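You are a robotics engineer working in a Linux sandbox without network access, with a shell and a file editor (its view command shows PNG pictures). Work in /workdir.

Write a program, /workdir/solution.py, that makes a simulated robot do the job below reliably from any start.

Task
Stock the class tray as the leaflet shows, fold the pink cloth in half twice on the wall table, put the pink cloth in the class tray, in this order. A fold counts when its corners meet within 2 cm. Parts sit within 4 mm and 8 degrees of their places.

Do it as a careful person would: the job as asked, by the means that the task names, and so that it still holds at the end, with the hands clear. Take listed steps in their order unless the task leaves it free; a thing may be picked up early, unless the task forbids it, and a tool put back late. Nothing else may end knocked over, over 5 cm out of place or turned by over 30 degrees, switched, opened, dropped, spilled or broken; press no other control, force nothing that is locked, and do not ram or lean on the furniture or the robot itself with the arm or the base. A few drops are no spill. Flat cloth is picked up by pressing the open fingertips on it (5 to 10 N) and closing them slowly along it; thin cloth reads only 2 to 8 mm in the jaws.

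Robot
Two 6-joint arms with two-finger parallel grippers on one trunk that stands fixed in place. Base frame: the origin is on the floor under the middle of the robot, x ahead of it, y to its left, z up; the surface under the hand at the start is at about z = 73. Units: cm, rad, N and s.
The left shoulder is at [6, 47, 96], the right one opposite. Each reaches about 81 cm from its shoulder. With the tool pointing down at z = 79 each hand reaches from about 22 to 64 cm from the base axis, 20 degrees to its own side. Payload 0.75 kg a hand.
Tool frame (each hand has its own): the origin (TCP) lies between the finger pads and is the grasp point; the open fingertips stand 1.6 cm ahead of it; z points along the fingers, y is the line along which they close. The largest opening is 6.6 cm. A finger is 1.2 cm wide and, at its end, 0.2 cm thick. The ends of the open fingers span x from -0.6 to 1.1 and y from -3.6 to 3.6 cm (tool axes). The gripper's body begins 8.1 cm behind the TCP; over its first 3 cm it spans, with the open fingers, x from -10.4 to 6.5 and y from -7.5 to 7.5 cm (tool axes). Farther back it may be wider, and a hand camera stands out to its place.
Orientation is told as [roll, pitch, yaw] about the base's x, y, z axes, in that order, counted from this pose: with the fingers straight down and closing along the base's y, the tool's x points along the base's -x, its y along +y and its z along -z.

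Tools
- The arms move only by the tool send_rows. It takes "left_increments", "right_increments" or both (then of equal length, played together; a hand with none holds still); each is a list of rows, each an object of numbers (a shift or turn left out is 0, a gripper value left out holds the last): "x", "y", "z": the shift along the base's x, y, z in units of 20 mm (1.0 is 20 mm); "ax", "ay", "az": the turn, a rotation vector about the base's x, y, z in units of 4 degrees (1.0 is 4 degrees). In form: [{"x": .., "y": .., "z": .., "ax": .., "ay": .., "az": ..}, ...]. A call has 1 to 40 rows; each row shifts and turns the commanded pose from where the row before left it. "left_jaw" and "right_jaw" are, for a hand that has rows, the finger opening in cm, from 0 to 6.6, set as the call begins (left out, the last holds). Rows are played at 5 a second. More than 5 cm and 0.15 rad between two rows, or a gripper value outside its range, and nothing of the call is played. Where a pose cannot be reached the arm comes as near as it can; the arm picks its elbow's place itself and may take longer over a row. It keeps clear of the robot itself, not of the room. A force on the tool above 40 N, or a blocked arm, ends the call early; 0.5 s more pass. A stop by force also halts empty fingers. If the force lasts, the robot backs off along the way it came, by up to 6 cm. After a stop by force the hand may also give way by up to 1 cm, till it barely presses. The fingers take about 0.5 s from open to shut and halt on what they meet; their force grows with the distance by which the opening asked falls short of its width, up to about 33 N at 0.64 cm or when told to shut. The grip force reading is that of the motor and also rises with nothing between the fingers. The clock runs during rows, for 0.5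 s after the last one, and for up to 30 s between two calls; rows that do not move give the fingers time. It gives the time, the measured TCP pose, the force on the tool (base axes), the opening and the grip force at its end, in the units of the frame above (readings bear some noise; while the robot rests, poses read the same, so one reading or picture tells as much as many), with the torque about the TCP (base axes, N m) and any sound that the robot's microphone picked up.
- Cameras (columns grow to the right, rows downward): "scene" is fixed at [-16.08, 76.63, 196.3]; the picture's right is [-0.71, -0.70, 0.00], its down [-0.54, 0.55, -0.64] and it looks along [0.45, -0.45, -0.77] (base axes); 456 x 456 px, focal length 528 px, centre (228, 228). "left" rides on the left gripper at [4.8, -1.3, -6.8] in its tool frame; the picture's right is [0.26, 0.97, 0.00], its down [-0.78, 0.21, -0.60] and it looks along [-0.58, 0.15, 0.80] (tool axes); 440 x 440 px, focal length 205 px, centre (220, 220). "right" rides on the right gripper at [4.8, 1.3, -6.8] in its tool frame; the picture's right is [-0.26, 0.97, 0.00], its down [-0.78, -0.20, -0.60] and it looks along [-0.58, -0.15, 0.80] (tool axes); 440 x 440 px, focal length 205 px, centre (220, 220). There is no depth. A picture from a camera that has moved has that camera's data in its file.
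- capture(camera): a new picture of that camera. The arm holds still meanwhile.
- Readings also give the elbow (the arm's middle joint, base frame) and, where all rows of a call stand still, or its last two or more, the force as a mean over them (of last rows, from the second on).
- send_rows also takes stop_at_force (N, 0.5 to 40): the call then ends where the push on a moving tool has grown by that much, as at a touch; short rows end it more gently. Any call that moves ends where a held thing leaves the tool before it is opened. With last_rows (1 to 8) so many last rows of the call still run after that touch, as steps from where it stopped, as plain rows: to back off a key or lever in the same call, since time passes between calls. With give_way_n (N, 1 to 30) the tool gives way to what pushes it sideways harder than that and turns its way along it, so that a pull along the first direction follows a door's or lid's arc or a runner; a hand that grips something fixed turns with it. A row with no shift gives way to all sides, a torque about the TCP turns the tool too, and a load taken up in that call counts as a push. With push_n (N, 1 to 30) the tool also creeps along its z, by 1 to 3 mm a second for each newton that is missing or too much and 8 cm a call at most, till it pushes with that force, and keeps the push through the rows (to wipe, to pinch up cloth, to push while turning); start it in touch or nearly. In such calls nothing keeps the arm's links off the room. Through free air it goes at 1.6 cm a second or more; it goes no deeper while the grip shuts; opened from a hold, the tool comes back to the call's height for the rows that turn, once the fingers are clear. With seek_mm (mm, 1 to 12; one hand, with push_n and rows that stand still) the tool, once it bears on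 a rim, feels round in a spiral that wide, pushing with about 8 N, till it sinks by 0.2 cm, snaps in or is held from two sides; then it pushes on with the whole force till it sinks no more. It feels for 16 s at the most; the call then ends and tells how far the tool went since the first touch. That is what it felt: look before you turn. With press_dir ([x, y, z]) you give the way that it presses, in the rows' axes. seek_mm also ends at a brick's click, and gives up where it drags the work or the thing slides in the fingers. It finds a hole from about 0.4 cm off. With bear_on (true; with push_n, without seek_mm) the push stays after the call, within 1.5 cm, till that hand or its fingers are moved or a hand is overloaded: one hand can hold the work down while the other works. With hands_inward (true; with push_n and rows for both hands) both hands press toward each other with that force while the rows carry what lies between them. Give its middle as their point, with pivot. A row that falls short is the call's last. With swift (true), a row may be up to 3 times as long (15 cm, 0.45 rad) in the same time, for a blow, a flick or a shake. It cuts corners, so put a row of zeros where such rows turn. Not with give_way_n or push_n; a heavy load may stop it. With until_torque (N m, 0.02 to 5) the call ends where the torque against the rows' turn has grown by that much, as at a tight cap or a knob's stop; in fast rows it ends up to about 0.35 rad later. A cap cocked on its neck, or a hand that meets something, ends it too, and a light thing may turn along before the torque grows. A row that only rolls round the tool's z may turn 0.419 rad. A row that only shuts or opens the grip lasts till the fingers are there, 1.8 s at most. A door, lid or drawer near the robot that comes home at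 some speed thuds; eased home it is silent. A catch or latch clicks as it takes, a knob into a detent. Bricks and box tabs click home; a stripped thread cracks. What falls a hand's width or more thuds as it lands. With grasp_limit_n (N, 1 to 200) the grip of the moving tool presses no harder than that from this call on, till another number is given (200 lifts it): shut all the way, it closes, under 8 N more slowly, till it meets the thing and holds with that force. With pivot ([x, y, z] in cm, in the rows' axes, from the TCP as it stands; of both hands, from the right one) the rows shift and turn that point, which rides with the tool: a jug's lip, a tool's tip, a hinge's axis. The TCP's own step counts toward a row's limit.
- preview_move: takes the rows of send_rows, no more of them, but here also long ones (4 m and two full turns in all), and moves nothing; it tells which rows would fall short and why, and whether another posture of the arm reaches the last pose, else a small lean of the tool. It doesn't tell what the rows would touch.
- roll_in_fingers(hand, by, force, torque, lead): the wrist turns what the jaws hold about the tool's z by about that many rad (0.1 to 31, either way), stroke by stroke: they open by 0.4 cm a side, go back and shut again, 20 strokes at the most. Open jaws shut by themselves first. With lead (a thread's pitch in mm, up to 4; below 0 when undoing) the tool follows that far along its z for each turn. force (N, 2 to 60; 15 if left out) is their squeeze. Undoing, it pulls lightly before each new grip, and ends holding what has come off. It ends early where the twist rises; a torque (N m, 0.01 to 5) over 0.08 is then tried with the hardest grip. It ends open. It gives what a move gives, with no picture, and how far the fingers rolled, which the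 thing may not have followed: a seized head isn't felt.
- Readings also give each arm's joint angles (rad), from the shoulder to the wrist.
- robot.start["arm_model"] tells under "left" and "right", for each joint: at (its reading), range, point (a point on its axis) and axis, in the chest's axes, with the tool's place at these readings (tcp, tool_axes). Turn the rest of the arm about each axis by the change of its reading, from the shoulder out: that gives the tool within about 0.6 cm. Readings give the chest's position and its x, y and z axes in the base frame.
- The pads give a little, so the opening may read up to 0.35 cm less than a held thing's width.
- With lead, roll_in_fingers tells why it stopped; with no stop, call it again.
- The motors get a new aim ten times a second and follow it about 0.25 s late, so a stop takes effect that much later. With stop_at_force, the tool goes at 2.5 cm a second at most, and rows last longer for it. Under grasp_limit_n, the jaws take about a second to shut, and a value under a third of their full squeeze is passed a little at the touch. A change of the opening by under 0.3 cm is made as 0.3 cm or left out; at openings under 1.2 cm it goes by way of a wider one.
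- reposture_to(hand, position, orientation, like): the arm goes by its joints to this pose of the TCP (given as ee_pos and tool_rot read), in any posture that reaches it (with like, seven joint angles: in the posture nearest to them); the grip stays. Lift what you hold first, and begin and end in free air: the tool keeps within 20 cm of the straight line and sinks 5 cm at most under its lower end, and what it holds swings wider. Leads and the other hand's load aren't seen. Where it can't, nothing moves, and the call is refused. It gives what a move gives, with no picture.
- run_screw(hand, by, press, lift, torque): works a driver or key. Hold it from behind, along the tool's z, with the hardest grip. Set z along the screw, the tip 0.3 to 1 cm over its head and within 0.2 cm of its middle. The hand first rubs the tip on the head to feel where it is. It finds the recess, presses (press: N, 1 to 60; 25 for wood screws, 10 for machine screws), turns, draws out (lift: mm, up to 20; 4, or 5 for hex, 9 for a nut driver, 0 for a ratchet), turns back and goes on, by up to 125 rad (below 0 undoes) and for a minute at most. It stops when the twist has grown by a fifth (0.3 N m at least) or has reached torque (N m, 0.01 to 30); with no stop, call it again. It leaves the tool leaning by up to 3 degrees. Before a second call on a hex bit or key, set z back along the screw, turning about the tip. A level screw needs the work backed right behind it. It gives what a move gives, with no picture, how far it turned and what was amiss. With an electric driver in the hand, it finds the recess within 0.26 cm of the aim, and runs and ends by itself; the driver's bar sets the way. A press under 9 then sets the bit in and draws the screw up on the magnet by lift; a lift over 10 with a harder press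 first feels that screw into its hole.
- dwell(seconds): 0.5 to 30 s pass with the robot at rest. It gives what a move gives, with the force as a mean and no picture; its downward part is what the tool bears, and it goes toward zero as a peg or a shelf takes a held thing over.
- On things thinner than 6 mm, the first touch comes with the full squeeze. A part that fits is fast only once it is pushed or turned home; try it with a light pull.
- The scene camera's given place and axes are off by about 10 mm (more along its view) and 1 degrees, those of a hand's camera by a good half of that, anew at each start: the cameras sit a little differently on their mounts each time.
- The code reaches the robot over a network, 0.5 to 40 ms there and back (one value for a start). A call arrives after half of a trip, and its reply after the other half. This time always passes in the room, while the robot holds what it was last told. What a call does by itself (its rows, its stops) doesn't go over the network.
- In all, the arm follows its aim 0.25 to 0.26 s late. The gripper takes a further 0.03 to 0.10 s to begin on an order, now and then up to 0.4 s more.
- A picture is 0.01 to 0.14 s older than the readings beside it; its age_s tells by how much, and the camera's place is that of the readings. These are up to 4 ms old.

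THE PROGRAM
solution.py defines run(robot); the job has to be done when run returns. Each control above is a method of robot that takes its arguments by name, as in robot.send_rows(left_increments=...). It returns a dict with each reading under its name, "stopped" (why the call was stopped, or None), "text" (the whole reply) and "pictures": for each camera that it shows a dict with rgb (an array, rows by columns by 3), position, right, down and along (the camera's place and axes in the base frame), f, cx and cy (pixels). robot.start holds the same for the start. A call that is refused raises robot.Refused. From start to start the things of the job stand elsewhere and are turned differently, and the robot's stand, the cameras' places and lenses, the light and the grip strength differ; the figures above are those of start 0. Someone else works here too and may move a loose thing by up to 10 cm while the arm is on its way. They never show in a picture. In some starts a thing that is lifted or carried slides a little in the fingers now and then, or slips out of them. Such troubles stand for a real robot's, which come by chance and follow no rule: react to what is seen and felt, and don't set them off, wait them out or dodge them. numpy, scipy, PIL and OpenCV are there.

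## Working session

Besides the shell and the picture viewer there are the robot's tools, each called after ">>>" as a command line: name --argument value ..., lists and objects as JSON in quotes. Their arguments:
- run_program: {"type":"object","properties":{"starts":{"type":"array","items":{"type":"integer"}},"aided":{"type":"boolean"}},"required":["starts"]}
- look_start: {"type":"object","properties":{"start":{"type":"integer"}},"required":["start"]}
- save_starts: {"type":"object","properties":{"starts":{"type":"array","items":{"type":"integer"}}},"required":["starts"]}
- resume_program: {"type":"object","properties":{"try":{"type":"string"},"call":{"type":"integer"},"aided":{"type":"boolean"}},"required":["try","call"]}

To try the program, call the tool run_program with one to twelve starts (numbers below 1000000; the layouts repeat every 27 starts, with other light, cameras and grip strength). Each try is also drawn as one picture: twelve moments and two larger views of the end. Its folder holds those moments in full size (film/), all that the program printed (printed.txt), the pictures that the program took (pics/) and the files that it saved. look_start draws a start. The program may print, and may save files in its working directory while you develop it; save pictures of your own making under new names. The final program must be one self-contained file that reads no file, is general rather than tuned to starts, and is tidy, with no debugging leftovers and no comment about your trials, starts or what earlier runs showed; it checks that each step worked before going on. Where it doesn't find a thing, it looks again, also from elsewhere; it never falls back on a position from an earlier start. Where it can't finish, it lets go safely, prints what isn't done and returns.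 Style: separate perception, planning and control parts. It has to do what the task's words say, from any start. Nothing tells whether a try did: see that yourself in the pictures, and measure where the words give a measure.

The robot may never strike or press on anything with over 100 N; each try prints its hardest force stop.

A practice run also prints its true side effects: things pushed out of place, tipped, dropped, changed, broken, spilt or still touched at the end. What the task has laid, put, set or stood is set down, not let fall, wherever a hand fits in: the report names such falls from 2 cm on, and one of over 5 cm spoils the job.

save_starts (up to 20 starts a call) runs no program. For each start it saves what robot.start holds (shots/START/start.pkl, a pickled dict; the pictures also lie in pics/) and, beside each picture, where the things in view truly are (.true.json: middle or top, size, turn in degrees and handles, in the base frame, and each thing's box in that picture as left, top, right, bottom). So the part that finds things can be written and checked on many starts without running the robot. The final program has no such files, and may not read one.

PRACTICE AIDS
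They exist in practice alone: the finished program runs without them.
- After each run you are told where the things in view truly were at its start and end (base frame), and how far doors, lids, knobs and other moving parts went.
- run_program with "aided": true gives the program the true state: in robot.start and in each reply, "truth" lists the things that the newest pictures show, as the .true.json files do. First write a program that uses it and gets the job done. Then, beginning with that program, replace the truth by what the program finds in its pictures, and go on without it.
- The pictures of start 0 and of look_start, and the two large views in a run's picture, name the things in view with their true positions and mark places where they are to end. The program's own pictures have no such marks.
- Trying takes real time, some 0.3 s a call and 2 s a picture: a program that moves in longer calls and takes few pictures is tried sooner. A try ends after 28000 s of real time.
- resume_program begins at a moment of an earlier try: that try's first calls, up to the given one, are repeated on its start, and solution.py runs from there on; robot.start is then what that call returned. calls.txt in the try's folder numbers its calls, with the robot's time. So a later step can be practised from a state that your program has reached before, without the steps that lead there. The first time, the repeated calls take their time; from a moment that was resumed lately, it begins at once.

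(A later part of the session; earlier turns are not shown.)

```bash
cd /workdir && cat src/a_head.py src/b_view.py src/c_cloth.py
```

```text
"""Stock the class tray as the leaflet shows, fold the pink cloth twice and lay it in the tray.

Units are cm and rad in the robot's base frame. The file has five parts: geometry, perception,
planning, control and the job itself.
"""
from collections import namedtuple
from contextlib import suppress
from copy import copy
from dataclasses import dataclass, field, replace
from functools import lru_cache
from itertools import product
from math import acos, atan2, ceil, cos, degrees, hypot, pi, radians, sin

import cv2
import numpy as np
from numpy.linalg import norm
from scipy.ndimage import map_coordinates
from scipy.optimize import least_squares, linear_sum_assignment
from scipy.spatial.transform import Rotation

TABLE_Z = 73.0
UP = np.array([0.0, 0.0, 1.0])
PAD = np.array([0.29, 0.0, 0.9])  # the middle of the finger pads in the tool's frame
TIP = np.array([0.29, 0.0, 1.6])  # the point between the fingertips


class Trouble(Exception):
    """A step did not work."""


# ======================================================================================
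# Geometry
# ======================================================================================

def rot(vector):
    return cv2.Rodrigues(np.asarray(vector, float))[0]


def rot_vector(matrix):
    return Rotation.from_matrix(matrix).as_rotvec()


def rot_y(angle):
    return np.array([[cos(angle), 0, sin(angle)], [0, 1, 0], [-sin(angle), 0, cos(angle)]])


def rot_z(angle):
    return np.array([[cos(angle), -sin(angle), 0], [sin(angle), cos(angle), 0], [0, 0, 1]])


def unit(vectors):
    return vectors / np.maximum(norm(vectors, axis=-1, keepdims=True), 1e-9)


def wrap(angle):
    return (angle + pi) % (2 * pi) - pi


def heading(angle):
    return np.array([cos(angle), sin(angle), 0.0])


def bearing(vector):
    return atan2(vector[1], vector[0])


def angle_between(a, b):
    return acos(np.clip(unit(a) @ unit(b), -1, 1))


class Pose:
    """A place p with axes R (columns). `a @ b` chains poses, `a(points)` maps points."""

    def __init__(self, p, R=np.eye(3)):
        self.p, self.R = np.array(p, float), np.array(R, float)

    def __matmul__(self, other):
        return Pose(self(other.p), self.R @ other.R)

    def __call__(self, points):
        return np.asarray(points, float) @ self.R.T + self.p

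    def local(self, points):
        return (np.asarray(points, float) - self.p) @ self.R

    def inverse(self):
        return Pose(-self.p @ self.R, self.R.T)

    def shifted(self, shift):
        return Pose(self.p + shift, self.R)

    def turned(self, vector, about=None):
        about = self.p if about is None else about
        turn = rot(vector)
        return Pose(about + turn @ (self.p - about), turn @ self.R)

    def toward(self, other, share):
        turn = rot(rot_vector(other.R @ self.R.T) * share)
        return Pose(self.p + (other.p - self.p) * share, turn @ self.R)

    def gap(self, other):
        return norm(other.p - self.p), norm(rot_vector(other.R @ self.R.T))


def tool_axes(azimuth, lean=0.0, roll=0.0):
    """Fingers down, leaning outward by `lean` toward `azimuth` and rolled about themselves."""
    return rot_z(azimuth) @ rot_y(pi - lean) @ rot_z(-roll)


class Kinematics:
    """One arm: waist, shoulder, elbow and a three-joint wrist."""

    UPPER_ARM, FOREARM, HAND = (5.955, 30.0), 30.0, 19.97
    LOW = np.array([-3.0, -1.78, 0.06, -3.0, -1.8, -3.0])
    HIGH = np.array([3.0, 1.2, 3.07, 3.0, 2.16, 3.0])

    def __init__(self, side):
        self.sign = 1 if side == "right" else -1
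        self.shoulder = np.array([6.0, -47.0 * self.sign, 96.0])

    def joints(self, q):
        """The elbow, the wrist and the tool's pose."""
        upper = rot_z(self.sign * q[0]) @ rot_y(q[1])
        lower = upper @ rot_y(q[2])
        hand = lower @ rot_z(self.sign * q[3]) @ rot_y(q[4]) @ rot_z(self.sign * q[5])
        elbow = self.shoulder + upper @ [self.UPPER_ARM[0], 0, self.UPPER_ARM[1]]
        wrist = elbow + lower[:, 2] * self.FOREARM
        return elbow, wrist, Pose(wrist + hand[:, 2] * self.HAND, hand)

    def forward(self, q):
        return self.joints(q)[2]

    def wrist_range(self, pose):
        return norm(pose.p - self.HAND * pose.R[:, 2] - self.shoulder)

    def inverse(self, pose, near=None):
        """The elbow-up joint angles of a pose; beyond reach, those of the stretched arm."""
        w = pose.p - self.HAND * pose.R[:, 2] - self.shoulder
        upper, bend = hypot(*self.UPPER_ARM), atan2(*self.UPPER_ARM)
        span = np.clip(norm(w), 5.0, upper + self.FOREARM - 1e-3)
        inner = acos((upper ** 2 + span ** 2 - self.FOREARM ** 2) / (2 * upper * span))
        q1 = atan2(hypot(w[0], w[1]), w[2]) - inner - bend
        q2 = acos((span ** 2 - upper ** 2 - self.FOREARM ** 2) / (2 * upper * self.FOREARM)) + bend
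        m = (rot_z(bearing(w)) @ rot_y(q1 + q2)).T @ pose.R
        q3, q4, q5 = atan2(m[1, 2], m[0, 2]), acos(np.clip(m[2, 2], -1, 1)), atan2(m[2, 1], -m[2, 0])
        signs = np.array([self.sign, 1, 1, self.sign, 1, self.sign])
        both = signs * wrap(np.array([[bearing(w), q1, q2, q3, q4, q5],
                                      [bearing(w), q1, q2, q3 + pi, -q4, q5 + pi]]))
        if near is None:
            return both[0]
        return both[np.argmin(norm(both - near, axis=1))]

    def nudge(self, q, point, target, joints):
        """Small turns of three joints that bring a point of the tool to a target; if these can't, the first three."""
        here, turns = self.forward(q)(point), np.zeros(6)
        levers = np.array([(self.forward(q + 1e-4 * joint)(point) - here) / 1e-4 for joint in np.eye(6)])
        if np.linalg.svd(levers[joints])[1][-1] < 6:
            joints = [0, 1, 2]
        for _ in range(2):
            turns[joints] += np.linalg.lstsq(levers[joints].T, target - self.forward(q + turns)(point), rcond=0.03)[0]
        return turns

    def reaches(self, pose, spare=1.0):
        q = self.inverse(pose)
        within = (q > self.LOW).all() and (q < self.HIGH).all()
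        return within and self.wrist_range(pose) < hypot(*self.UPPER_ARM) + self.FOREARM - spare

    def weight_torques(self, q):
        """Rough torques (N m) of the arm's own weight about the shoulder and the elbow."""
        elbow, wrist, tool = self.joints(q)
        out = heading(self.sign * q[0])
        masses = ((0.7 * elbow + 0.3 * self.shoulder, 0.8), (0.35 * elbow + 0.65 * wrist, 0.73),
                  (0.55 * wrist + 0.45 * tool.p, 0.72))
        return np.array([sum(0.0981 * m * (p - joint) @ out for p, m in masses[first:])
                         for first, joint in enumerate((self.shoulder, elbow))])


class Box:
    def __init__(self, pose, low, high):
        self.pose = Pose(pose((np.array(low) + high) / 2), pose.R)
        self.half = (np.array(high) - low) / 2
        self.centre, self.size = self.pose.p, norm(self.half)

    def distance(self, points):
        beyond = abs(self.pose.local(points)) - self.half
        return norm(np.maximum(beyond, 0), axis=-1) + np.minimum(beyond.max(-1), 0)


class Cylinder:
    def __init__(self, base, axis, radius, low, high, bore=-9.0):
        self.centre, self.axis, self.half = base + axis * (low + high) / 2, axis, (high - low) / 2
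        self.radius, self.bore, self.size = radius, bore, hypot(radius, self.half)

    def distance(self, points):
        offsets = points - self.centre
        along = offsets @ self.axis
        off_axis = np.sqrt(np.maximum((offsets ** 2).sum(-1) - along ** 2, 0))
        side, end = np.maximum(off_axis - self.radius, self.bore - off_axis), abs(along) - self.half
        return np.hypot(np.maximum(side, 0), np.maximum(end, 0)) + np.minimum(np.maximum(side, end), 0)


def circle(count):
    angles = np.arange(count) * 2 * pi / count
    return np.c_[np.cos(angles), np.sin(angles), np.zeros(count)]


def across(axis):
    """Two directions square to the axis and to each other."""
    first = unit(np.cross(axis, [1, 0, 0] if abs(axis[0]) < 0.7 else [0, 1, 0]))
    return np.array([first, np.cross(axis, first)])


def inset(points, corners):
    """How far points lie inside the anticlockwise corners."""
    inward = np.cross(UP, unit(np.roll(corners, -1, 0) - corners))
    return ((points[:, None] - corners) * inward).sum(2).min(1)


# ======================================================================================
# Perception: pictures, edges and the hand cameras
# ======================================================================================

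class View:
    """A picture with the camera's pose (axes: right, down, along) and the pixels that can be used."""

    def __init__(self, picture, gains=1.0):
        self.rgb = cv2.GaussianBlur(picture["rgb"].astype(np.float32), (0, 0), 0.7) * np.float32(gains)
        self.camera = Pose(picture["position"], np.c_[picture["right"], picture["down"], picture["along"]])
        self.f = picture["f"]
        self.centre = np.array([picture["cx"], picture["cy"]]) - 0.5
        self.free = np.zeros(self.rgb.shape[:2], np.uint8)
        self.free[3:-3, 3:-3] = 1
        self.q = self.tool = None

    def project(self, points):
        local = self.camera.local(points)
        return local[..., :2] / np.maximum(local[..., 2:], 0.05) * self.f + self.centre

    def rays(self, pixels):
        flat = (np.asarray(pixels, float) - self.centre) / self.f
        return np.concatenate([flat, np.ones_like(flat[..., :1])], -1) @ self.camera.R.T

    def on_level(self, pixels, z):
        rays = self.rays(pixels)
        return self.camera.p + rays * ((z - self.camera.p[2]) / np.minimum(rays[..., 2:], -0.02))

    def sample(self, pixels, image=None, method=cv2.INTER_LINEAR):
        image = self.rgb if image is None else image
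        grid = np.clip(pixels, -9, 999).astype(np.float32)
        if grid.size == 0:
            return np.zeros(grid.shape[:-1] + image.shape[2:], image.dtype)
        values = cv2.remap(image, grid.reshape(-1, grid.shape[-2], 2), None, method, borderMode=cv2.BORDER_REPLICATE)
        return values.reshape(grid.shape[:-1] + image.shape[2:])

    def sees(self, pixels):
        return self.sample(pixels, self.free, cv2.INTER_NEAREST) > 0

    def hide(self, points):
        """Leave out the pixels within the outline of these points."""
        if self.camera.local(points)[:, 2].min() > 0.5:
            cv2.fillConvexPoly(self.free, cv2.convexHull(self.project(points).astype(np.int32)), 0)

    def without(self, parts):
        view = copy(self)
        view.free = self.free.copy()
        for part in parts:
            view.hide(part.hull(0.25))
        return view

    def normals(self, points, tangents, toward):
        """Pixels of edge points and the edges' normals in the picture, on the side of `toward`."""
        pixels = self.project(points)
        along = unit(self.project(points + 0.01 * tangents) - pixels)
        normals = np.c_[-along[:, 1], along[:, 0]]
        side = ((self.project(points + 0.01 * toward) - pixels) * normals).sum(1, keepdims=True)
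        return pixels, np.where(side < 0, -normals, normals)

    def profiles(self, pixels, normals, reach, image=None):
        """The picture along each normal, at half-pixel steps from -reach - 1 to reach + 1."""
        steps = np.arange(-reach - 1, reach + 1.01, 0.5)
        line = pixels[:, None] + normals[:, None] * steps[:, None]
        beside = (normals[:, ::-1] * [-1, 1])[:, None]
        return sum(self.sample(line + k * beside, image) for k in (-1, 0, 1)) / 3

    def slopes(self, points, normals):
        """How many pixels each point moves along its normal for each cm that it shifts."""
        local = self.camera.local(points)
        depth = np.maximum(local[:, 2:], 0.5)
        inward = -(normals * local[:, :2]).sum(1, keepdims=True) / depth
        return np.c_[normals, inward] * self.f / depth @ self.camera.R.T


def rises(profiles):
    return profiles[:, 2:] - profiles[:, :-2]


def peaks(scores, spread=None):
    """Offset (pixels) and height of the peak in each row of scores; `spread` favours near ones."""
    steps = (np.arange(scores.shape[1]) - (scores.shape[1] - 1) / 2) / 2
    weighted = scores if spread is None else scores * np.exp(-0.5 * (steps / spread) ** 2)
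    best = np.argmax(weighted[:, 1:-1], 1) + 1
    before, at, after = (scores[np.arange(len(best)), best + k] for k in (-1, 0, 1))
    between = np.clip(0.5 * (before - after) / np.minimum(before - 2 * at + after, -1e-6), -1, 1)
    return steps[best] + 0.5 * between, at


def robust_step(slopes, misses, weights, scale, stiffness, pull):
    """The parameter step that explains the misses, with outliers damped and a spring toward `pull`."""
    step, spring = np.zeros(slopes.shape[1]), np.diag(np.square(stiffness))
    for width in (4 * scale, 2 * scale, scale, scale):
        w = weights / (1 + ((misses - slopes @ step) / width) ** 2)
        step = np.linalg.solve(slopes.T @ (slopes * w[:, None]) + spring, slopes.T @ (w * misses) + spring @ pull)
    return step


def chroma(rgb):
    """Log ratios of red and of blue to green; they change little with the light's strength."""
    logs = np.log(rgb + np.float32(6))
    return logs[..., 0] - logs[..., 1], logs[..., 2] - logs[..., 1]


class HandCamera:
    """Knows where one hand's camera truly sits, from the sight of its own fingers."""

    FAR_EDGE, NEAR_EDGE = np.array([-0.352, 0.094, -1.0]), np.array([0.21, 0.413, -1.0])

    def __init__(self, kinematics):
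        self.kinematics = kinematics
        self.told = self.mount = None
        self.gains = np.ones(3)

    @staticmethod
    def tip_corners(side, width):
        return (np.array([-0.192, side * (width / 2 + 0.01), 1.615]),
                np.array([0.775, side * (width / 2 + 0.01), 1.605]),
                np.array([0.775, side * (width / 2 + 0.236), 1.605]))

    def finger_edges(self, width):
        edges = []
        for side in (1, -1):
            far, inner, outer = self.tip_corners(side, width)
            far_edge, near_edge = self.FAR_EDGE * [1, side, 1], self.NEAR_EDGE * [1, side, 1]
            edges += [(far + t * far_edge, far_edge, [-1, 0, 0]) for t in np.linspace(0.3, 4.5, 12)]
            edges += [(outer + t * near_edge, near_edge, [1, 0, 0]) for t in np.linspace(0.3, 2.0, 8)]
            edges += [(far + t * (inner - far), inner - far, [0, 0, 1]) for t in np.linspace(0.25, 0.75, 4)]
        return [np.array(column, float) for column in zip(*edges)]

    def find_mount(self, pictures, tools, width):
        """Fit the mount to the outline of the open fingers in pictures taken at the read tool poses."""
        views = [View(picture) for picture in pictures]
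        mounts = [tool.inverse() @ view.camera for tool, view in zip(tools, views)]
        self.told = Pose(np.mean([m.p for m in mounts], 0), Rotation.from_matrix([m.R for m in mounts]).mean().as_matrix())
        view = views[0]
        brightness = np.median([v.rgb.mean(2) for v in views], 0).astype(np.float32)
        points, tangents, outward = self.finger_edges(width)
        error = np.zeros(6)
        for reach in (30, 30, 20, 12, 7, 4, 2, 2):
            view.camera = Pose(self.told.p + error[:3], rot(error[3:]) @ self.told.R)
            pixels, normals = view.normals(points, tangents, outward)
            misses, strength = peaks(rises(view.profiles(pixels, normals, reach, brightness)))
            slopes = -view.slopes(points, normals)
            slopes = np.c_[slopes, np.cross(points - view.camera.p, slopes)]
            weights = np.clip((strength - 5) / 15, 0, 1) * view.sees(pixels)
            error += robust_step(slopes, misses, weights, max(0.3, reach / 3), [0.5] * 3 + [60] * 3, -error)
        self.mount = Pose(self.told.p + error[:3], rot(error[3:]) @ self.told.R)
        return np.median(abs(misses)) < 0.6

    def view(self, picture, q, offsets, width):
        view = View(picture, self.gains)
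        view.q = self.kinematics.inverse(view.camera @ self.told.inverse(), q)
        self.place(view, offsets)
        hidden = np.zeros_like(view.free)
        for side in (1, -1):
            far, inner, outer = self.tip_corners(side, width)
            flip = np.array([1, side, 1])
            bulge = outer + flip * np.array([[0.9, 1.8, -4.2], [1.3, 3.6, -4.6], [1.2, 5.5, -5.5], [-1.5, 5.5, -8.0]])
            outline = np.vstack([far, inner, outer, far + 9.5 * flip * self.FAR_EDGE, inner + [1.0, 0, -5.0], bulge])
            cv2.fillConvexPoly(hidden, cv2.convexHull(view.project(view.tool(outline)).astype(np.int32)), 1)
        view.free &= 1 - cv2.dilate(hidden, np.ones((7, 7), np.uint8))
        return view

    def place(self, view, offsets):
        view.tool = self.kinematics.forward(view.q + offsets)
        view.camera = view.tool @ self.mount


# ======================================================================================
# Perception: the cloth, and the arms' joint offsets from its edges
# ======================================================================================

CLOTH_Z = TABLE_Z + 0.12


def cloth_mask(view, least=1500):
    red, blue = chroma(view.rgb)
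    pink = (red > 0.28) & (red < 1.15) & (blue > 0.02) & (blue < red * 0.85) & (view.rgb[..., 0] > 55)
    mask = cv2.morphologyEx(pink.astype(np.uint8), cv2.MORPH_OPEN, np.ones((3, 3)))
    _, labels, stats, _ = cv2.connectedComponentsWithStats(mask)
    return (mask & (stats[:, cv2.CC_STAT_AREA] >= least)[labels]).astype(np.uint8)


def cloth_outline(view):
    """Pixels on the cloth's outline, with the outward normals."""
    pixels, normals = [np.zeros((0, 2))], [np.zeros((0, 2))]
    for contour in cv2.findContours(cloth_mask(view), cv2.RETR_EXTERNAL, cv2.CHAIN_APPROX_NONE)[0]:
        line = contour[:, 0].astype(float)
        along = unit(np.roll(line, -5, 0) - np.roll(line, 5, 0))
        pixels.append(line[::4])
        normals.append((along[:, ::-1] * [-1, 1])[::4])
    pixels, normals = np.vstack(pixels), np.vstack(normals)
    seen = view.sees(pixels) & view.sees(pixels + 4 * normals)
    pixels, normals = pixels[seen], normals[seen]
    if not len(pixels):
        return pixels, normals
    profiles = view.profiles(pixels, normals, 3)
    offsets, strength = peaks(rises(profiles[..., 1] - profiles[..., 0]))
    clean = (strength > 5) & (profiles[:, -1].mean(1) > 0.4 * profiles[:, 0].mean(1))
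    return (pixels + normals * offsets[:, None])[clean], normals[clean]


def table_gains(views):
    """Colour gains that make the table top round the cloth neutral."""
    colours = []
    for view in views:
        pixels, normals = cloth_outline(view)
        colours.append(view.sample(pixels + 5 * normals))
    colours = np.vstack(colours)
    return 1 / np.median(colours / colours.mean(1, keepdims=True), 0)


def find_offsets(camera, views):
    """The joint offsets that make the open cloth's four edges agree in all views, and its corners."""
    outlines = [cloth_outline(view) for view in views]
    points = [view.on_level(pixels, CLOTH_Z) for view, (pixels, _) in zip(views, outlines)]
    tangents = [unit(view.on_level(pixels + normals[:, ::-1] * [-1, 1], CLOTH_Z) - p)
                for view, (pixels, normals), p in zip(views, outlines, points)]
    facing = np.concatenate([np.arctan2(t[:, 0], -t[:, 1]) for t in tangents])
    if len(facing) < 200:
        raise Trouble("the cloth is not in sight")
    yaw = np.angle(np.exp(4j * facing).sum()) / 4
    sides = np.round((facing - yaw) / (pi / 2)).astype(int) % 4
    usable = np.cos(4 * (facing - yaw)) > 0.3
    if min(np.bincount(sides[usable], minlength=4)) < 10:
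        raise Trouble("an edge of the cloth is not in sight")
    points = np.vstack(points)
    middle = np.median(points, 0)
    ranges = np.concatenate([norm(v.on_level(o[0], CLOTH_Z) - v.camera.p, axis=1) for v, o in zip(views, outlines)])
    angles = yaw + np.arange(4) * pi / 2
    spans = [np.median((points[usable & (sides == k)] - middle) @ heading(angles[k])) for k in range(4)]

    def misses(x):
        for view in views:
            camera.place(view, x[:6])
        flat = np.vstack([view.on_level(pixels, CLOTH_Z) for view, (pixels, _) in zip(views, outlines)]) - middle
        across = flat[:, 0] * np.cos(x[6:10])[sides] + flat[:, 1] * np.sin(x[6:10])[sides] - x[10:][sides]
        return (across * views[0].f / ranges)[usable]

    x = np.r_[np.zeros(6), angles, spans]
    stiffness = np.r_[200, 60, 60, 60, 60, 20, np.full(4, 1.0), np.full(4, 0.01)]
    start = x.copy()
    for scale in (12, 6, 3, 1.5, 0.8, 0.8):
        now = misses(x)
        slopes = np.stack([(misses(x + 1e-4 * e) - now) / 1e-4 for e in np.eye(14)], 1)
        x += robust_step(slopes, -now, np.ones(len(now)), scale, stiffness, start - x)
    spread = np.median(abs(misses(x)))
    lines = np.c_[np.cos(x[6:10]), np.sin(x[6:10])]
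    corners = [np.r_[np.linalg.solve(lines[[k - 1, k]], x[10:][[k - 1, k]]), 0] + middle for k in range(4)]
    return x[:6], np.array(corners), spread


def waist_offsets(shoulders, corners):
    """The turn of each arm about its waist that makes both see the cloth in the same place."""
    swing = [np.cross(UP, c - shoulder)[:, :2].ravel() for shoulder, c in zip(shoulders, corners)]
    apart = (corners[1] - corners[0])[:, :2].ravel()
    return np.linalg.lstsq(np.c_[swing[0], -swing[1]], apart, rcond=None)[0]


def edge_points(views):
    """Points on the cloth's outline on the table, with their outward directions."""
    points, facing = [], []
    for view in views:
        pixels, normals = cloth_outline(view)
        flat = view.on_level(pixels, CLOTH_Z)
        along = unit(view.on_level(pixels + normals[:, ::-1] * [-1, 1], CLOTH_Z) - flat)
        points.append(flat)
        facing.append(np.cross(UP, along))
    return np.vstack(points), np.vstack(facing)


def find_cloth(views, middle=UP, radius=np.inf):
    """The cloth's corners, anticlockwise from the near right one; not a number where an edge is not seen."""
    points, facing = edge_points(views)
    within = norm(points - middle, axis=1) < radius
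    points, facing = points[within], facing[within]
    lines = np.full((4, 3), np.nan)
    yaw = np.angle(np.exp(4j * np.arctan2(facing[:, 1], facing[:, 0])).sum()) / 4
    for k in range(4):
        normal = heading(yaw + pi + k * pi / 2)
        along, side = np.cross(UP, normal), points[facing @ normal > 0.87]
        if len(side) >= 6:
            middle = np.median(side, 0)
            shift, slope = robust_step(np.c_[np.ones(len(side)), (side - middle) @ along], (side - middle) @ normal,
                                       np.ones(len(side)), 0.15, [0.01, 3.0], np.zeros(2))
            normal = normal - slope * along
            lines[k] = normal[0], normal[1], -normal @ middle - shift
    meetings = np.cross(lines, np.roll(lines, -1, 0))
    return np.c_[meetings[:, :2] / meetings[:, 2:], np.full(4, CLOTH_Z)]


def find_hanging_corner(view, near):
    """The leftmost point of cloth that hangs round a point, seen from the robot's side; None if there is none."""
    rays = view.rays(np.argwhere(cloth_mask(view) & view.free)[:, ::-1])
    points = view.camera.p + rays * (near[0] - view.camera.p[0]) / np.maximum(rays[:, :1], 0.02)
    points = points[(abs(points - near) < (1, 7, 7.5)).all(1) & (points[:, 2] > near[2] - 2.5)]
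    return points[np.argsort(points[:, 1])[-4:]].mean(0) if len(points) > 100 else None


def cloth_size(corners):
    """Its depth and its width."""
    sides = norm(np.roll(corners, -1, 0) - corners, axis=1)
    return (sides[:2] + sides[2:]) / 2
```

```bash
cd /workdir && cat src/m_arm.py src/p_job.py; cat t32.py md.py
```

```text
# ======================================================================================
# Control
# ======================================================================================

TOOL_DOWN = np.diag([-1.0, 1.0, -1.0])
ROW_SHIFT, ROW_TURN = 2.0, radians(4.0)
WAIST, SHOULDER, ELBOW, WRIST = 0, 1, 2, 4


class Lag:
    """How far each soft joint trails its command, learnt while the arm works."""

    FRICTION = np.radians([0.15, 0.6, 0.3, 0.25, 0.3, 0.3])
    PER_TORQUE = np.radians([0.0, 0.06, 0.04, 0.0, 0.0, 0.0])
    SAG = np.radians([0.0, -0.13, -0.12, 0.0, 0.0, 0.0])

    def __init__(self, kinematics):
        self.kinematics = kinematics
        prior = np.stack([np.zeros(6), self.SAG, self.FRICTION, self.PER_TORQUE], 1)
        self.normal = np.tile(np.diag([0.1, 10.0, 0.5, 30.0]), (6, 1, 1))
        self.moment = np.einsum("jab,jb->ja", self.normal, prior)
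        self.weights = prior
        self.recent = np.zeros((2, 6))

    def features(self, q, way):
        load = np.r_[0, self.kinematics.weight_torques(q), 0, 0, 0]
        return np.stack([np.ones(6), load, way, way * abs(load)], 1)

    def expected(self, q, way):
        return (self.features(q, way) * self.weights).sum(1) + (self.recent * [1 - way, 1 + way]).sum(0) / 2

    def learn(self, q, way, lag, moved):
        x = self.features(q, way) * moved[:, None]
        self.normal += x[:, :, None] * x[:, None, :]
        self.moment += x * lag[:, None]
        self.weights = np.linalg.solve(self.normal, self.moment[..., None])[..., 0]
        self.recent *= ~moved
        self.correct(way * moved, lag - self.expected(q, way))

    def correct(self, way, miss):
        """Allow for what the joints have just fallen short by, until they next turn far."""
        self.recent += 0.55 * np.clip(miss, -0.01, 0.01) * [way < 0, way > 0]


class Arm:
    """Moves one hand to true poses, allowing for joint friction and joint offsets."""

    def __init__(self, robot, side):
        self.robot, self.side = robot, side
        self.kinematics = Kinematics(side)
        self.camera = HandCamera(self.kinematics)
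        self.lag = Lag(self.kinematics)
        self.offsets = np.zeros(6)
        self.way, self.turned_at = np.zeros(6), np.zeros(6)
        self.take(robot.start)
        self.aim = self.q.copy()
        self.aim_known = False
        self.load = self.other = None

    def take(self, reply):
        turn = Rotation.from_euler("xyz", reply[self.side + "_tool_rot"]).as_matrix()
        self.read = Pose(reply[self.side + "_ee_pos"], turn @ TOOL_DOWN)
        self.q = self.kinematics.inverse(self.read, np.delete(reply[self.side + "_joint angles"], 2))
        self.width = reply[self.side + "_width"]
        self.force = np.array(reply[self.side + "_contact_force"])
        self.reply = reply

    @property
    def pose(self):
        return self.kinematics.forward(self.q + self.offsets)

    def angles(self, pose, near=None):
        """The joint readings at which the tool truly has this pose."""
        return self.kinematics.inverse(pose, (self.q if near is None else near) + self.offsets) - self.offsets

    def jump(self, pose):
        """Go to a pose through free air by the joints; the command is exactly known afterwards."""
        q = self.kinematics.inverse(pose) - self.offsets
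        self.way = np.sign(q - self.q)
        aim = q + self.lag.expected(q, self.way)
        goal = self.kinematics.forward(aim)
        orientation = Rotation.from_matrix(goal.R @ TOOL_DOWN).as_euler("xyz")
        self.take(self.robot.reposture_to(hand=self.side, position=goal.p.tolist(), orientation=orientation.tolist(),
                                          like=np.insert(aim, 2, 0.0).tolist()))
        self.aim, self.aim_known = aim, True

    def renew_aim(self):
        """In free air, set a command that was only reckoned."""
        if not self.aim_known and self.q[WRIST] > 0.2:
            with suppress(self.robot.Refused):
                self.jump(self.pose)

    def trace(self, poses, step):
        """Joint angles along straight lines through the poses, easing out at the end."""
        here, q, angles = self.pose, self.q, []
        for pose in poses:
            shift, turn = here.gap(pose)
            count = max(1, ceil(shift / step), ceil(turn / (0.035 * step)))
            for share in np.arange(1, count + 1) / count:
                q = self.angles(here.toward(pose, share), q)
                angles.append(q)
            here = pose
        before = angles[-2] if len(angles) > 1 else self.q
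        if abs(q - before).max() > 0.02:
            angles.insert(-1, 0.25 * before + 0.75 * q)
        return angles

    def aims(self, angles, least=radians(0.1)):
        """Commands that lead each joint by its friction in the way that it turns."""
        aims, last, self.turned_at = [], self.q, self.q
        for q in angles:
            turning = abs(q - last) > least
            way = np.where(turning, np.sign(q - last), self.way)
            self.turned_at = np.where(way != self.way, last, self.turned_at)
            self.way, last = way, np.where(turning, q, last)
            aims.append(q + self.lag.expected(q, self.way))
        return aims

    def rows(self, aims):
        rows, here = [], self.kinematics.forward(self.aim)
        for aim in aims:
            pose = self.kinematics.forward(aim)
            shift, turn = here.gap(pose)
            count = max(1, ceil(shift / 4.8), ceil(turn / 0.145))
            values = np.r_[(pose.p - here.p) / ROW_SHIFT, rot_vector(pose.R @ here.R.T) / ROW_TURN] / count
            rows += [dict(zip(("x", "y", "z", "ax", "ay", "az"), values.tolist()))] * count
            here = pose
        self.aim = aims[-1]
        return rows

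    def guess_aim(self, friction=1.0):
        """Reckon the command from the readings after a call has changed it by itself."""
        self.aim = self.q + friction * self.lag.expected(self.q, self.way)
        self.aim_known = False

    def review(self):
        """Learn from the joints that have just slid: their lag if the command is known, else the command."""
        slid = (self.q - self.turned_at) * self.way
        if abs(self.aim - self.q - self.lag.expected(self.q, self.way)).max() > radians(3.0):
            say('  LOST AIM', self.side, np.degrees(self.aim - self.q), self.q)  #D
            self.guess_aim()
        elif self.aim_known:
            self.lag.learn(self.q, self.way, self.aim - self.q, slid > radians(1.0))
        else:
            self.aim = np.where(slid > radians(0.6), self.q + self.lag.expected(self.q, self.way), self.aim)

    def move(self, *poses, step=3.0, **options):
        return follow({self: self.trace(poses, step)}, **options)

    def turns_to(self, point, target, joints):
        return self.kinematics.nudge(self.q + self.offsets, point, target, joints)

    def turn(self, *turns, free=True):
        """Turn some joints a little from where they are; the others rest in the middle of their friction."""
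        angles, self.way = [self.q + turn for turn in turns], np.zeros(6)
        if play({self: self.rows(self.aims(angles, radians(0.025)))}) and free:
            self.lag.correct(self.way, angles[-1] - self.q)

    def nudge(self, point, target):
        """Correct the place of a point of the tool without the shoulder, which sticks the most."""
        self.turn(self.turns_to(point, target, [WAIST, ELBOW, WRIST]))

    def jaws(self, width, rows=2, **options):
        """Work the fingers while no joint leans on its friction, so that the hand keeps still."""
        self.way = np.zeros(6)
        play({self: self.rows([self.q + self.lag.expected(self.q, self.way)] * rows)}, width, **options)

    def picture(self):
        return self.robot.capture(camera=self.side)["pictures"][self.side]

    def look(self):
        return self.camera.view(self.picture(), self.q, self.offsets, self.width)


def play(rows, jaw=None, **options):
    """Send each arm its rows; false if the robot stopped, which sets both arms' commands to where they are."""
    first_arm, count = next(iter(rows)), max(map(len, rows.values()))
    for first in range(0, count, 40):
        call = {arm.side + "_increments": (own + [{}] * (count - len(own)))[first:first + 40] for arm, own in rows.items()}
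        call.update({arm.side + "_jaw": float(jaw) for arm in rows if jaw is not None})
        reply = first_arm.robot.send_rows(**call, **options)
        for arm in (first_arm, first_arm.other):
            arm.take(reply)
            if reply["stopped"]:
                arm.guess_aim(0.0)
        if reply["stopped"]:
            return False
    return True


def follow(angles, **options):
    """Lead each arm through its list of joint angles."""
    done = play({arm: arm.rows(arm.aims(own)) for arm, own in angles.items()}, **options)
    for arm in angles if done else ():
        arm.review()
    return done


def move_together(arms, paths, **options):
    """Move both hands along paths with equally many close poses."""
    angles = {arm: [arm.q] for arm in arms}
    for arm, path in zip(arms, paths):
        for pose in path:
            angles[arm].append(arm.angles(pose, angles[arm][-1]))
    return follow({arm: own[1:] for arm, own in angles.items()}, **options)


def glide(arms, goals, step=1.5, **options):
    """Move both hands straight to their goals."""
    gaps = np.array([arm.pose.gap(goal) for arm, goal in zip(arms, goals)])
    count = max(2, ceil((gaps / (step, 0.08)).max()))
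    shares = np.arange(1, count + 1) / count
    return move_together(arms, [[arm.pose.toward(goal, share) for share in shares] for arm, goal in zip(arms, goals)], **options)


def press(rows, force, **options):
    """Play rows while the fingertips press down on the table."""
    play(rows, push_n=force, press_dir=[0, 0, -1], **options)
    for arm in rows:
        arm.guess_aim(0.0)


def levelling_rows(arm):
    """Rows that bring two open fingertips to the same height."""
    closing = arm.pose.R[:, 1]
    turn = unit(np.cross(UP, closing)) * np.clip(2 * closing[2], -0.03, 0.03) / ROW_TURN
    return [{"ax": turn[0], "ay": turn[1]}, {}, {}]


# ======================================================================================
# The job: getting to know the room
# ======================================================================================

# Looks for the left hand: x, y, z, then turn from the radial direction, lean and roll in degrees.
CLOTH_LOOKS = [(32, 14, 100, 0, 0, 20), (36, 4, 102, 0, 10, 55), (42, -2, 100, 0, 25, 20), (45, 0, 96, 35, 25, -35),
               (40, 8, 90, -30, 10, 70), (38, 12, 90, 0, -10, -20), (28, 20, 88, 0, 25, 0)]
PART_LOOKS = [(35, 30, 95, 15, -15, 0), (35, 48, 95, -17, -15, 0), (44, 54, 94, -25, -20, 0), (44, 39, 94, -3, -20, 0),
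              (44, 24, 94, 16, -20, 0), (54, 24, 94, 10, -5, 0), (54, 39, 94, -5, -5, 0), (54, 54, 94, -23, -5, 0),
              (60, 50, 92, -18, 10, 0), (60, 34, 92, -2, 10, 0)]
TRAY_LOOKS = [(36, 32, 100, 0, 0, 15), (48, 32, 98, 0, -10, 25)]
PARKING = (36, 42, 98, 0, 0, 0)


def look_pose(arm, x, y, z, turn, lean, roll):
    """A pose given for the left hand; the right one takes its mirror image."""
    side = -arm.kinematics.sign
    place = np.array([x, side * y, z])
    azimuth = bearing(place - arm.kinematics.shoulder) + side * radians(turn)
    return Pose(place, tool_axes(azimuth, radians(lean), side * radians(roll)))


class Station:
    """The two arms and what they know of the room."""

    def __init__(self, robot):
        self.robot = robot
        self.left, self.right = self.arms = Arm(robot, "left"), Arm(robot, "right")
        self.left.other, self.right.other = self.right, self.left
        self.room = None

    def travel(self, arm, goal, load=None, jaw=None):
        """Go through free air to above the goal, once the other hand is out of the way."""
        other = arm.other
        if norm(other.pose.p - goal.p) < 33 and other.pose.p[1] * other.kinematics.sign > -25:
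            self.park(other)
        self.go(arm, goal, load, jaw)

    def go(self, arm, goal, load=None, jaw=None):
        if jaw is not None and raised(arm.pose).p[2] > arm.pose.p[2] + 0.5:
            arm.move(raised(arm.pose))
        if arm.q[WRIST] < 0.08:
            self.unfold_wrist(arm)
        route = plan_route(arm.kinematics, self.room, arm.pose, goal, load) if self.room else [goal]
        if not arm.move(*route, step=3.5 if load else 4.5, jaw=jaw):
            raise Trouble(f"the {arm.side} hand was stopped on its way")
        if norm(arm.pose.p - route[-1].p) > 2.0:
            say('  SHORT', arm.side, arm.pose.p - route[-1].p, arm.q)  #D
            arm.move(route[-1])
        arm.renew_aim()

    @staticmethod
    def unfold_wrist(arm):
        """Bend the wrist back to its usual side, high above the table."""
        q = arm.kinematics.inverse(arm.pose.shifted(8 * UP))
        arm.move(arm.pose.shifted(8 * UP))
        say('  UNFOLD', arm.side, arm.q)  #D
        arm.jump(arm.kinematics.forward(np.r_[q[:3], 0.0, 0.6, 0.0]))

    def park(self, arm):
        self.travel(arm, look_pose(arm, *PARKING))

    def release(self, arm, opening):
        arm.jaws(opening, 3)
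        arm.load = None
        arm.move(raised(arm.pose), step=2.0)

    def let_go(self):
        """Empty both hands and lift them clear; a part that is still held is first lowered onto what is below it."""
        for arm in self.arms:
            if arm.load and arm.width > 1.0:
                drop = distances(self.room.floors(), arm.load.moved(arm.pose).hull()).min()
                arm.move(arm.pose.shifted(-max(drop - 0.3, 0) * UP), step=1.0, stop_at_force=20)
            if arm.width < 6.0 or raised(arm.pose).p[2] > arm.pose.p[2] + 0.5:
                self.release(arm, min(arm.width + 2.0, 6.6))

    def looks(self, arm, places, load=None):
        views = []
        for place in places:
            self.travel(arm, look_pose(arm, *place), load, None if load else 6.6)
            view = arm.look()
            views.append(view.without([load.moved(view.tool)]) if load else view)
        return views

    def calibrate(self, arm):
        """Find the hand camera's mount and the arm's joint offsets; gives the views and the cloth's corners."""
        shots = []
        for place in CLOTH_LOOKS:
            self.travel(arm, look_pose(arm, *place), jaw=6.6)
            shots.append((arm.picture(), arm.read, arm.q))
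        self.park(arm)
        camera = arm.camera
        camera.find_mount([shot[0] for shot in shots], [shot[1] for shot in shots], arm.width)
        camera.gains = table_gains([camera.view(picture, q, arm.offsets, arm.width) for picture, _, q in shots])
        views = [camera.view(picture, q, arm.offsets, arm.width) for picture, _, q in shots]
        arm.offsets, corners, _ = find_offsets(camera, views)
        return views, corners

    def get_to_know_room(self):
        for arm in self.arms:
            arm.jump(look_pose(arm, *PARKING))
        views, corners = map(list, zip(*[self.calibrate(arm) for arm in self.arms]))
        corners[1] = min((np.roll(corners[1], k, 0) for k in range(4)), key=lambda c: norm(c - corners[0]))
        turns = waist_offsets([arm.kinematics.shoulder for arm in self.arms], corners)
        for arm, turn, own in zip(self.arms, turns, views):
            arm.offsets[0] = turn * arm.kinematics.sign
            for view in own:
                arm.camera.place(view, arm.offsets)
        cloth_views = views[0] + views[1]
        part_views = self.looks(self.left, PART_LOOKS) + views[0]
        low, high = find_table(part_views)
        self.room = room = Room(low, high, find_board(part_views, low, high), find_leaflet(cloth_views + part_views[:7], low, high))
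        self.look_for_tray()
        self.note_cloth(cloth_views)
        self.search(leaflet_parts(), part_views, low + [0, 55, 0], high)

    def note_cloth(self, views):
        """Note where the open cloth lies; false if its four edges are not seen."""
        corners = find_cloth(views)
        say('  cloth', corners[:, :2].ravel(), tcloth())  #D
        if np.isnan(corners).any():
            return False
        self.room.cloth, self.room.spots = corners, flat_spots(views, corners)
        return True

    def look_for_cloth(self):
        views = []
        for places in (CLOTH_LOOKS[:2], CLOTH_LOOKS[2:5]):
            for arm in self.arms[::-1]:
                views += self.looks(arm, places)
            if self.note_cloth(views):
                return
        raise Trouble("the cloth is not lying open on the table")

    def search(self, parts, views, low, high):
        low, high = np.maximum(low, self.room.low) - 1, np.minimum(high, self.room.high) + 1
        floors = (TABLE_Z, TABLE_Z + BOARD_TOP)
        maps = {kind: likely_places(views, kind, low, high, floors) for kind in {part.kind for part in parts}}
        for part in parts:
            found = find_part(part, maps[part.kind], views)
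            if found:
                self.room.parts[part.colour] = found

    def look_for(self, part, near):
        """Search round the place where a part was last, then all over the table."""
        room = self.room
        points = [room.low + [x, y, 0] for y in (85, 60, 40, 15) for x in (12, 34)]
        if near is not None:
            points = [near] + sorted(points, key=lambda point: norm(point - near))
        for point in points:
            arm, views = min(self.arms, key=lambda arm: norm(arm.kinematics.shoulder - point)), []
            for pose in looks_round(arm.kinematics, room, point):
                self.travel(arm, pose, jaw=6.6)
                views.append(arm.look())
                dbg(arm, 'search', None)  #D
            if views:
                self.search([part], views, point - 17, point + 17)
            say('  searched', part, point, room.parts.get(part.colour) and room.parts[part.colour].centre)  #D
            if part.colour in room.parts:
                return
        raise Trouble(f"the {part} is nowhere to be seen")

    def look_for_tray(self, load=None):
        views = self.looks(self.right, TRAY_LOOKS, load)
        tray = find_tray(views, self.room.stocked, self.room.low, self.room.high)
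        if tray is None:
            raise Trouble("the tray is nowhere to be seen")
        self.room.tray = tray
import sys,glob,re,numpy as np
np.set_printoptions(precision=1,suppress=True,linewidth=220,floatmode='fixed')
def corners(l):
    m=re.search(r'((?:-?[\d.]+ ){3}\| (?:-?[\d.]+ ){3}\| (?:-?[\d.]+ ){3}\| (?:-?[\d.]+ ){3})spread',l)
    return None if not m else np.array([list(map(float,p.split())) for p in m.group(1).split('|')])
def f(a): return '('+' '.join(f'{v:.1f}' for v in a)+')'
def sp(c): return np.linalg.norm(c[:,None]-c,axis=2).max()
if __name__=='__main__':
  for d in sorted(glob.glob(f'runs/{sys.argv[1]}_start*')):
    out=[d.split('start')[-1]];seen=set()
    for l in open(d+'/out.txt'):
        c=corners(l);w=l.split()
        if w and w[0]=='grab': out.append('w'+','.join(re.findall(r'\]\), ([\d.]+),',l)))
        if re.search('TROUBLE|STOP|Trouble:|Error|FAILED|UNFOLD|LOST|SHORT',l): out.append('!'+l.strip()[:38])
        if w and w[0]=='spine': out.append('sw'+w[1])
        if c is None or len(w)<2: continue
        t=w[1]
        if t=='strip' and t not in seen: out.append(f'strip L{f((c[3]-c[0])[:2])} R{f(c[2]-c[1])}')
        if t=='side':
            v=[np.array(list(map(float,x.split()))) for x in re.findall(r'\[([^\]]*)\]',l)]
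            out.append(f'\n    side {f(c[1])}{f(c[2])} hang{f(v[1])} pred{f(v[-1])} lyErr{f((v[0]-c[0])[:2])}')
        if t=='grip': out.append(f'grip {f(c[1])}{f(c[2])}\n   ')
        if t in('done','shut','in') or (t=='packet' and 'in' in seen and 'P' not in seen):
            out.append(f'{t} {f((c[1]-c[0])[:2])}{f((c[2]-c[0])[:2])}{f((c[3]-c[0])[:2])} S{sp(c):.1f}' if t!='in' else '')
            if t=='packet': seen.add('P')
        seen.add(t)
    print(' '.join(out))
import sys,glob,cv2,numpy as np
from mont import mont
# md.py run cols size n1 n2 ...  (crop: c0 c1 c2 c3 through env)
import os
run,cols,size=sys.argv[1],int(sys.argv[2]),int(sys.argv[3]);ims=[];L=[]
crop=list(map(int,os.environ.get('CROP','0 880 0 880').split()))
for n in sys.argv[4:]:
    r=run
    if ':' in n: r,n=n.split(':')
    im=cv2.imread(f'runs/{r}/d{int(n):04d}.jpg')[crop[0]:crop[1],crop[2]:crop[3]];ims.append(cv2.resize(im,None,fx=size/im.shape[1],fy=size/im.shape[1],interpolation=cv2.INTER_AREA));L.append(n)
mont(ims,cols,'v/m.png',1,L)
```

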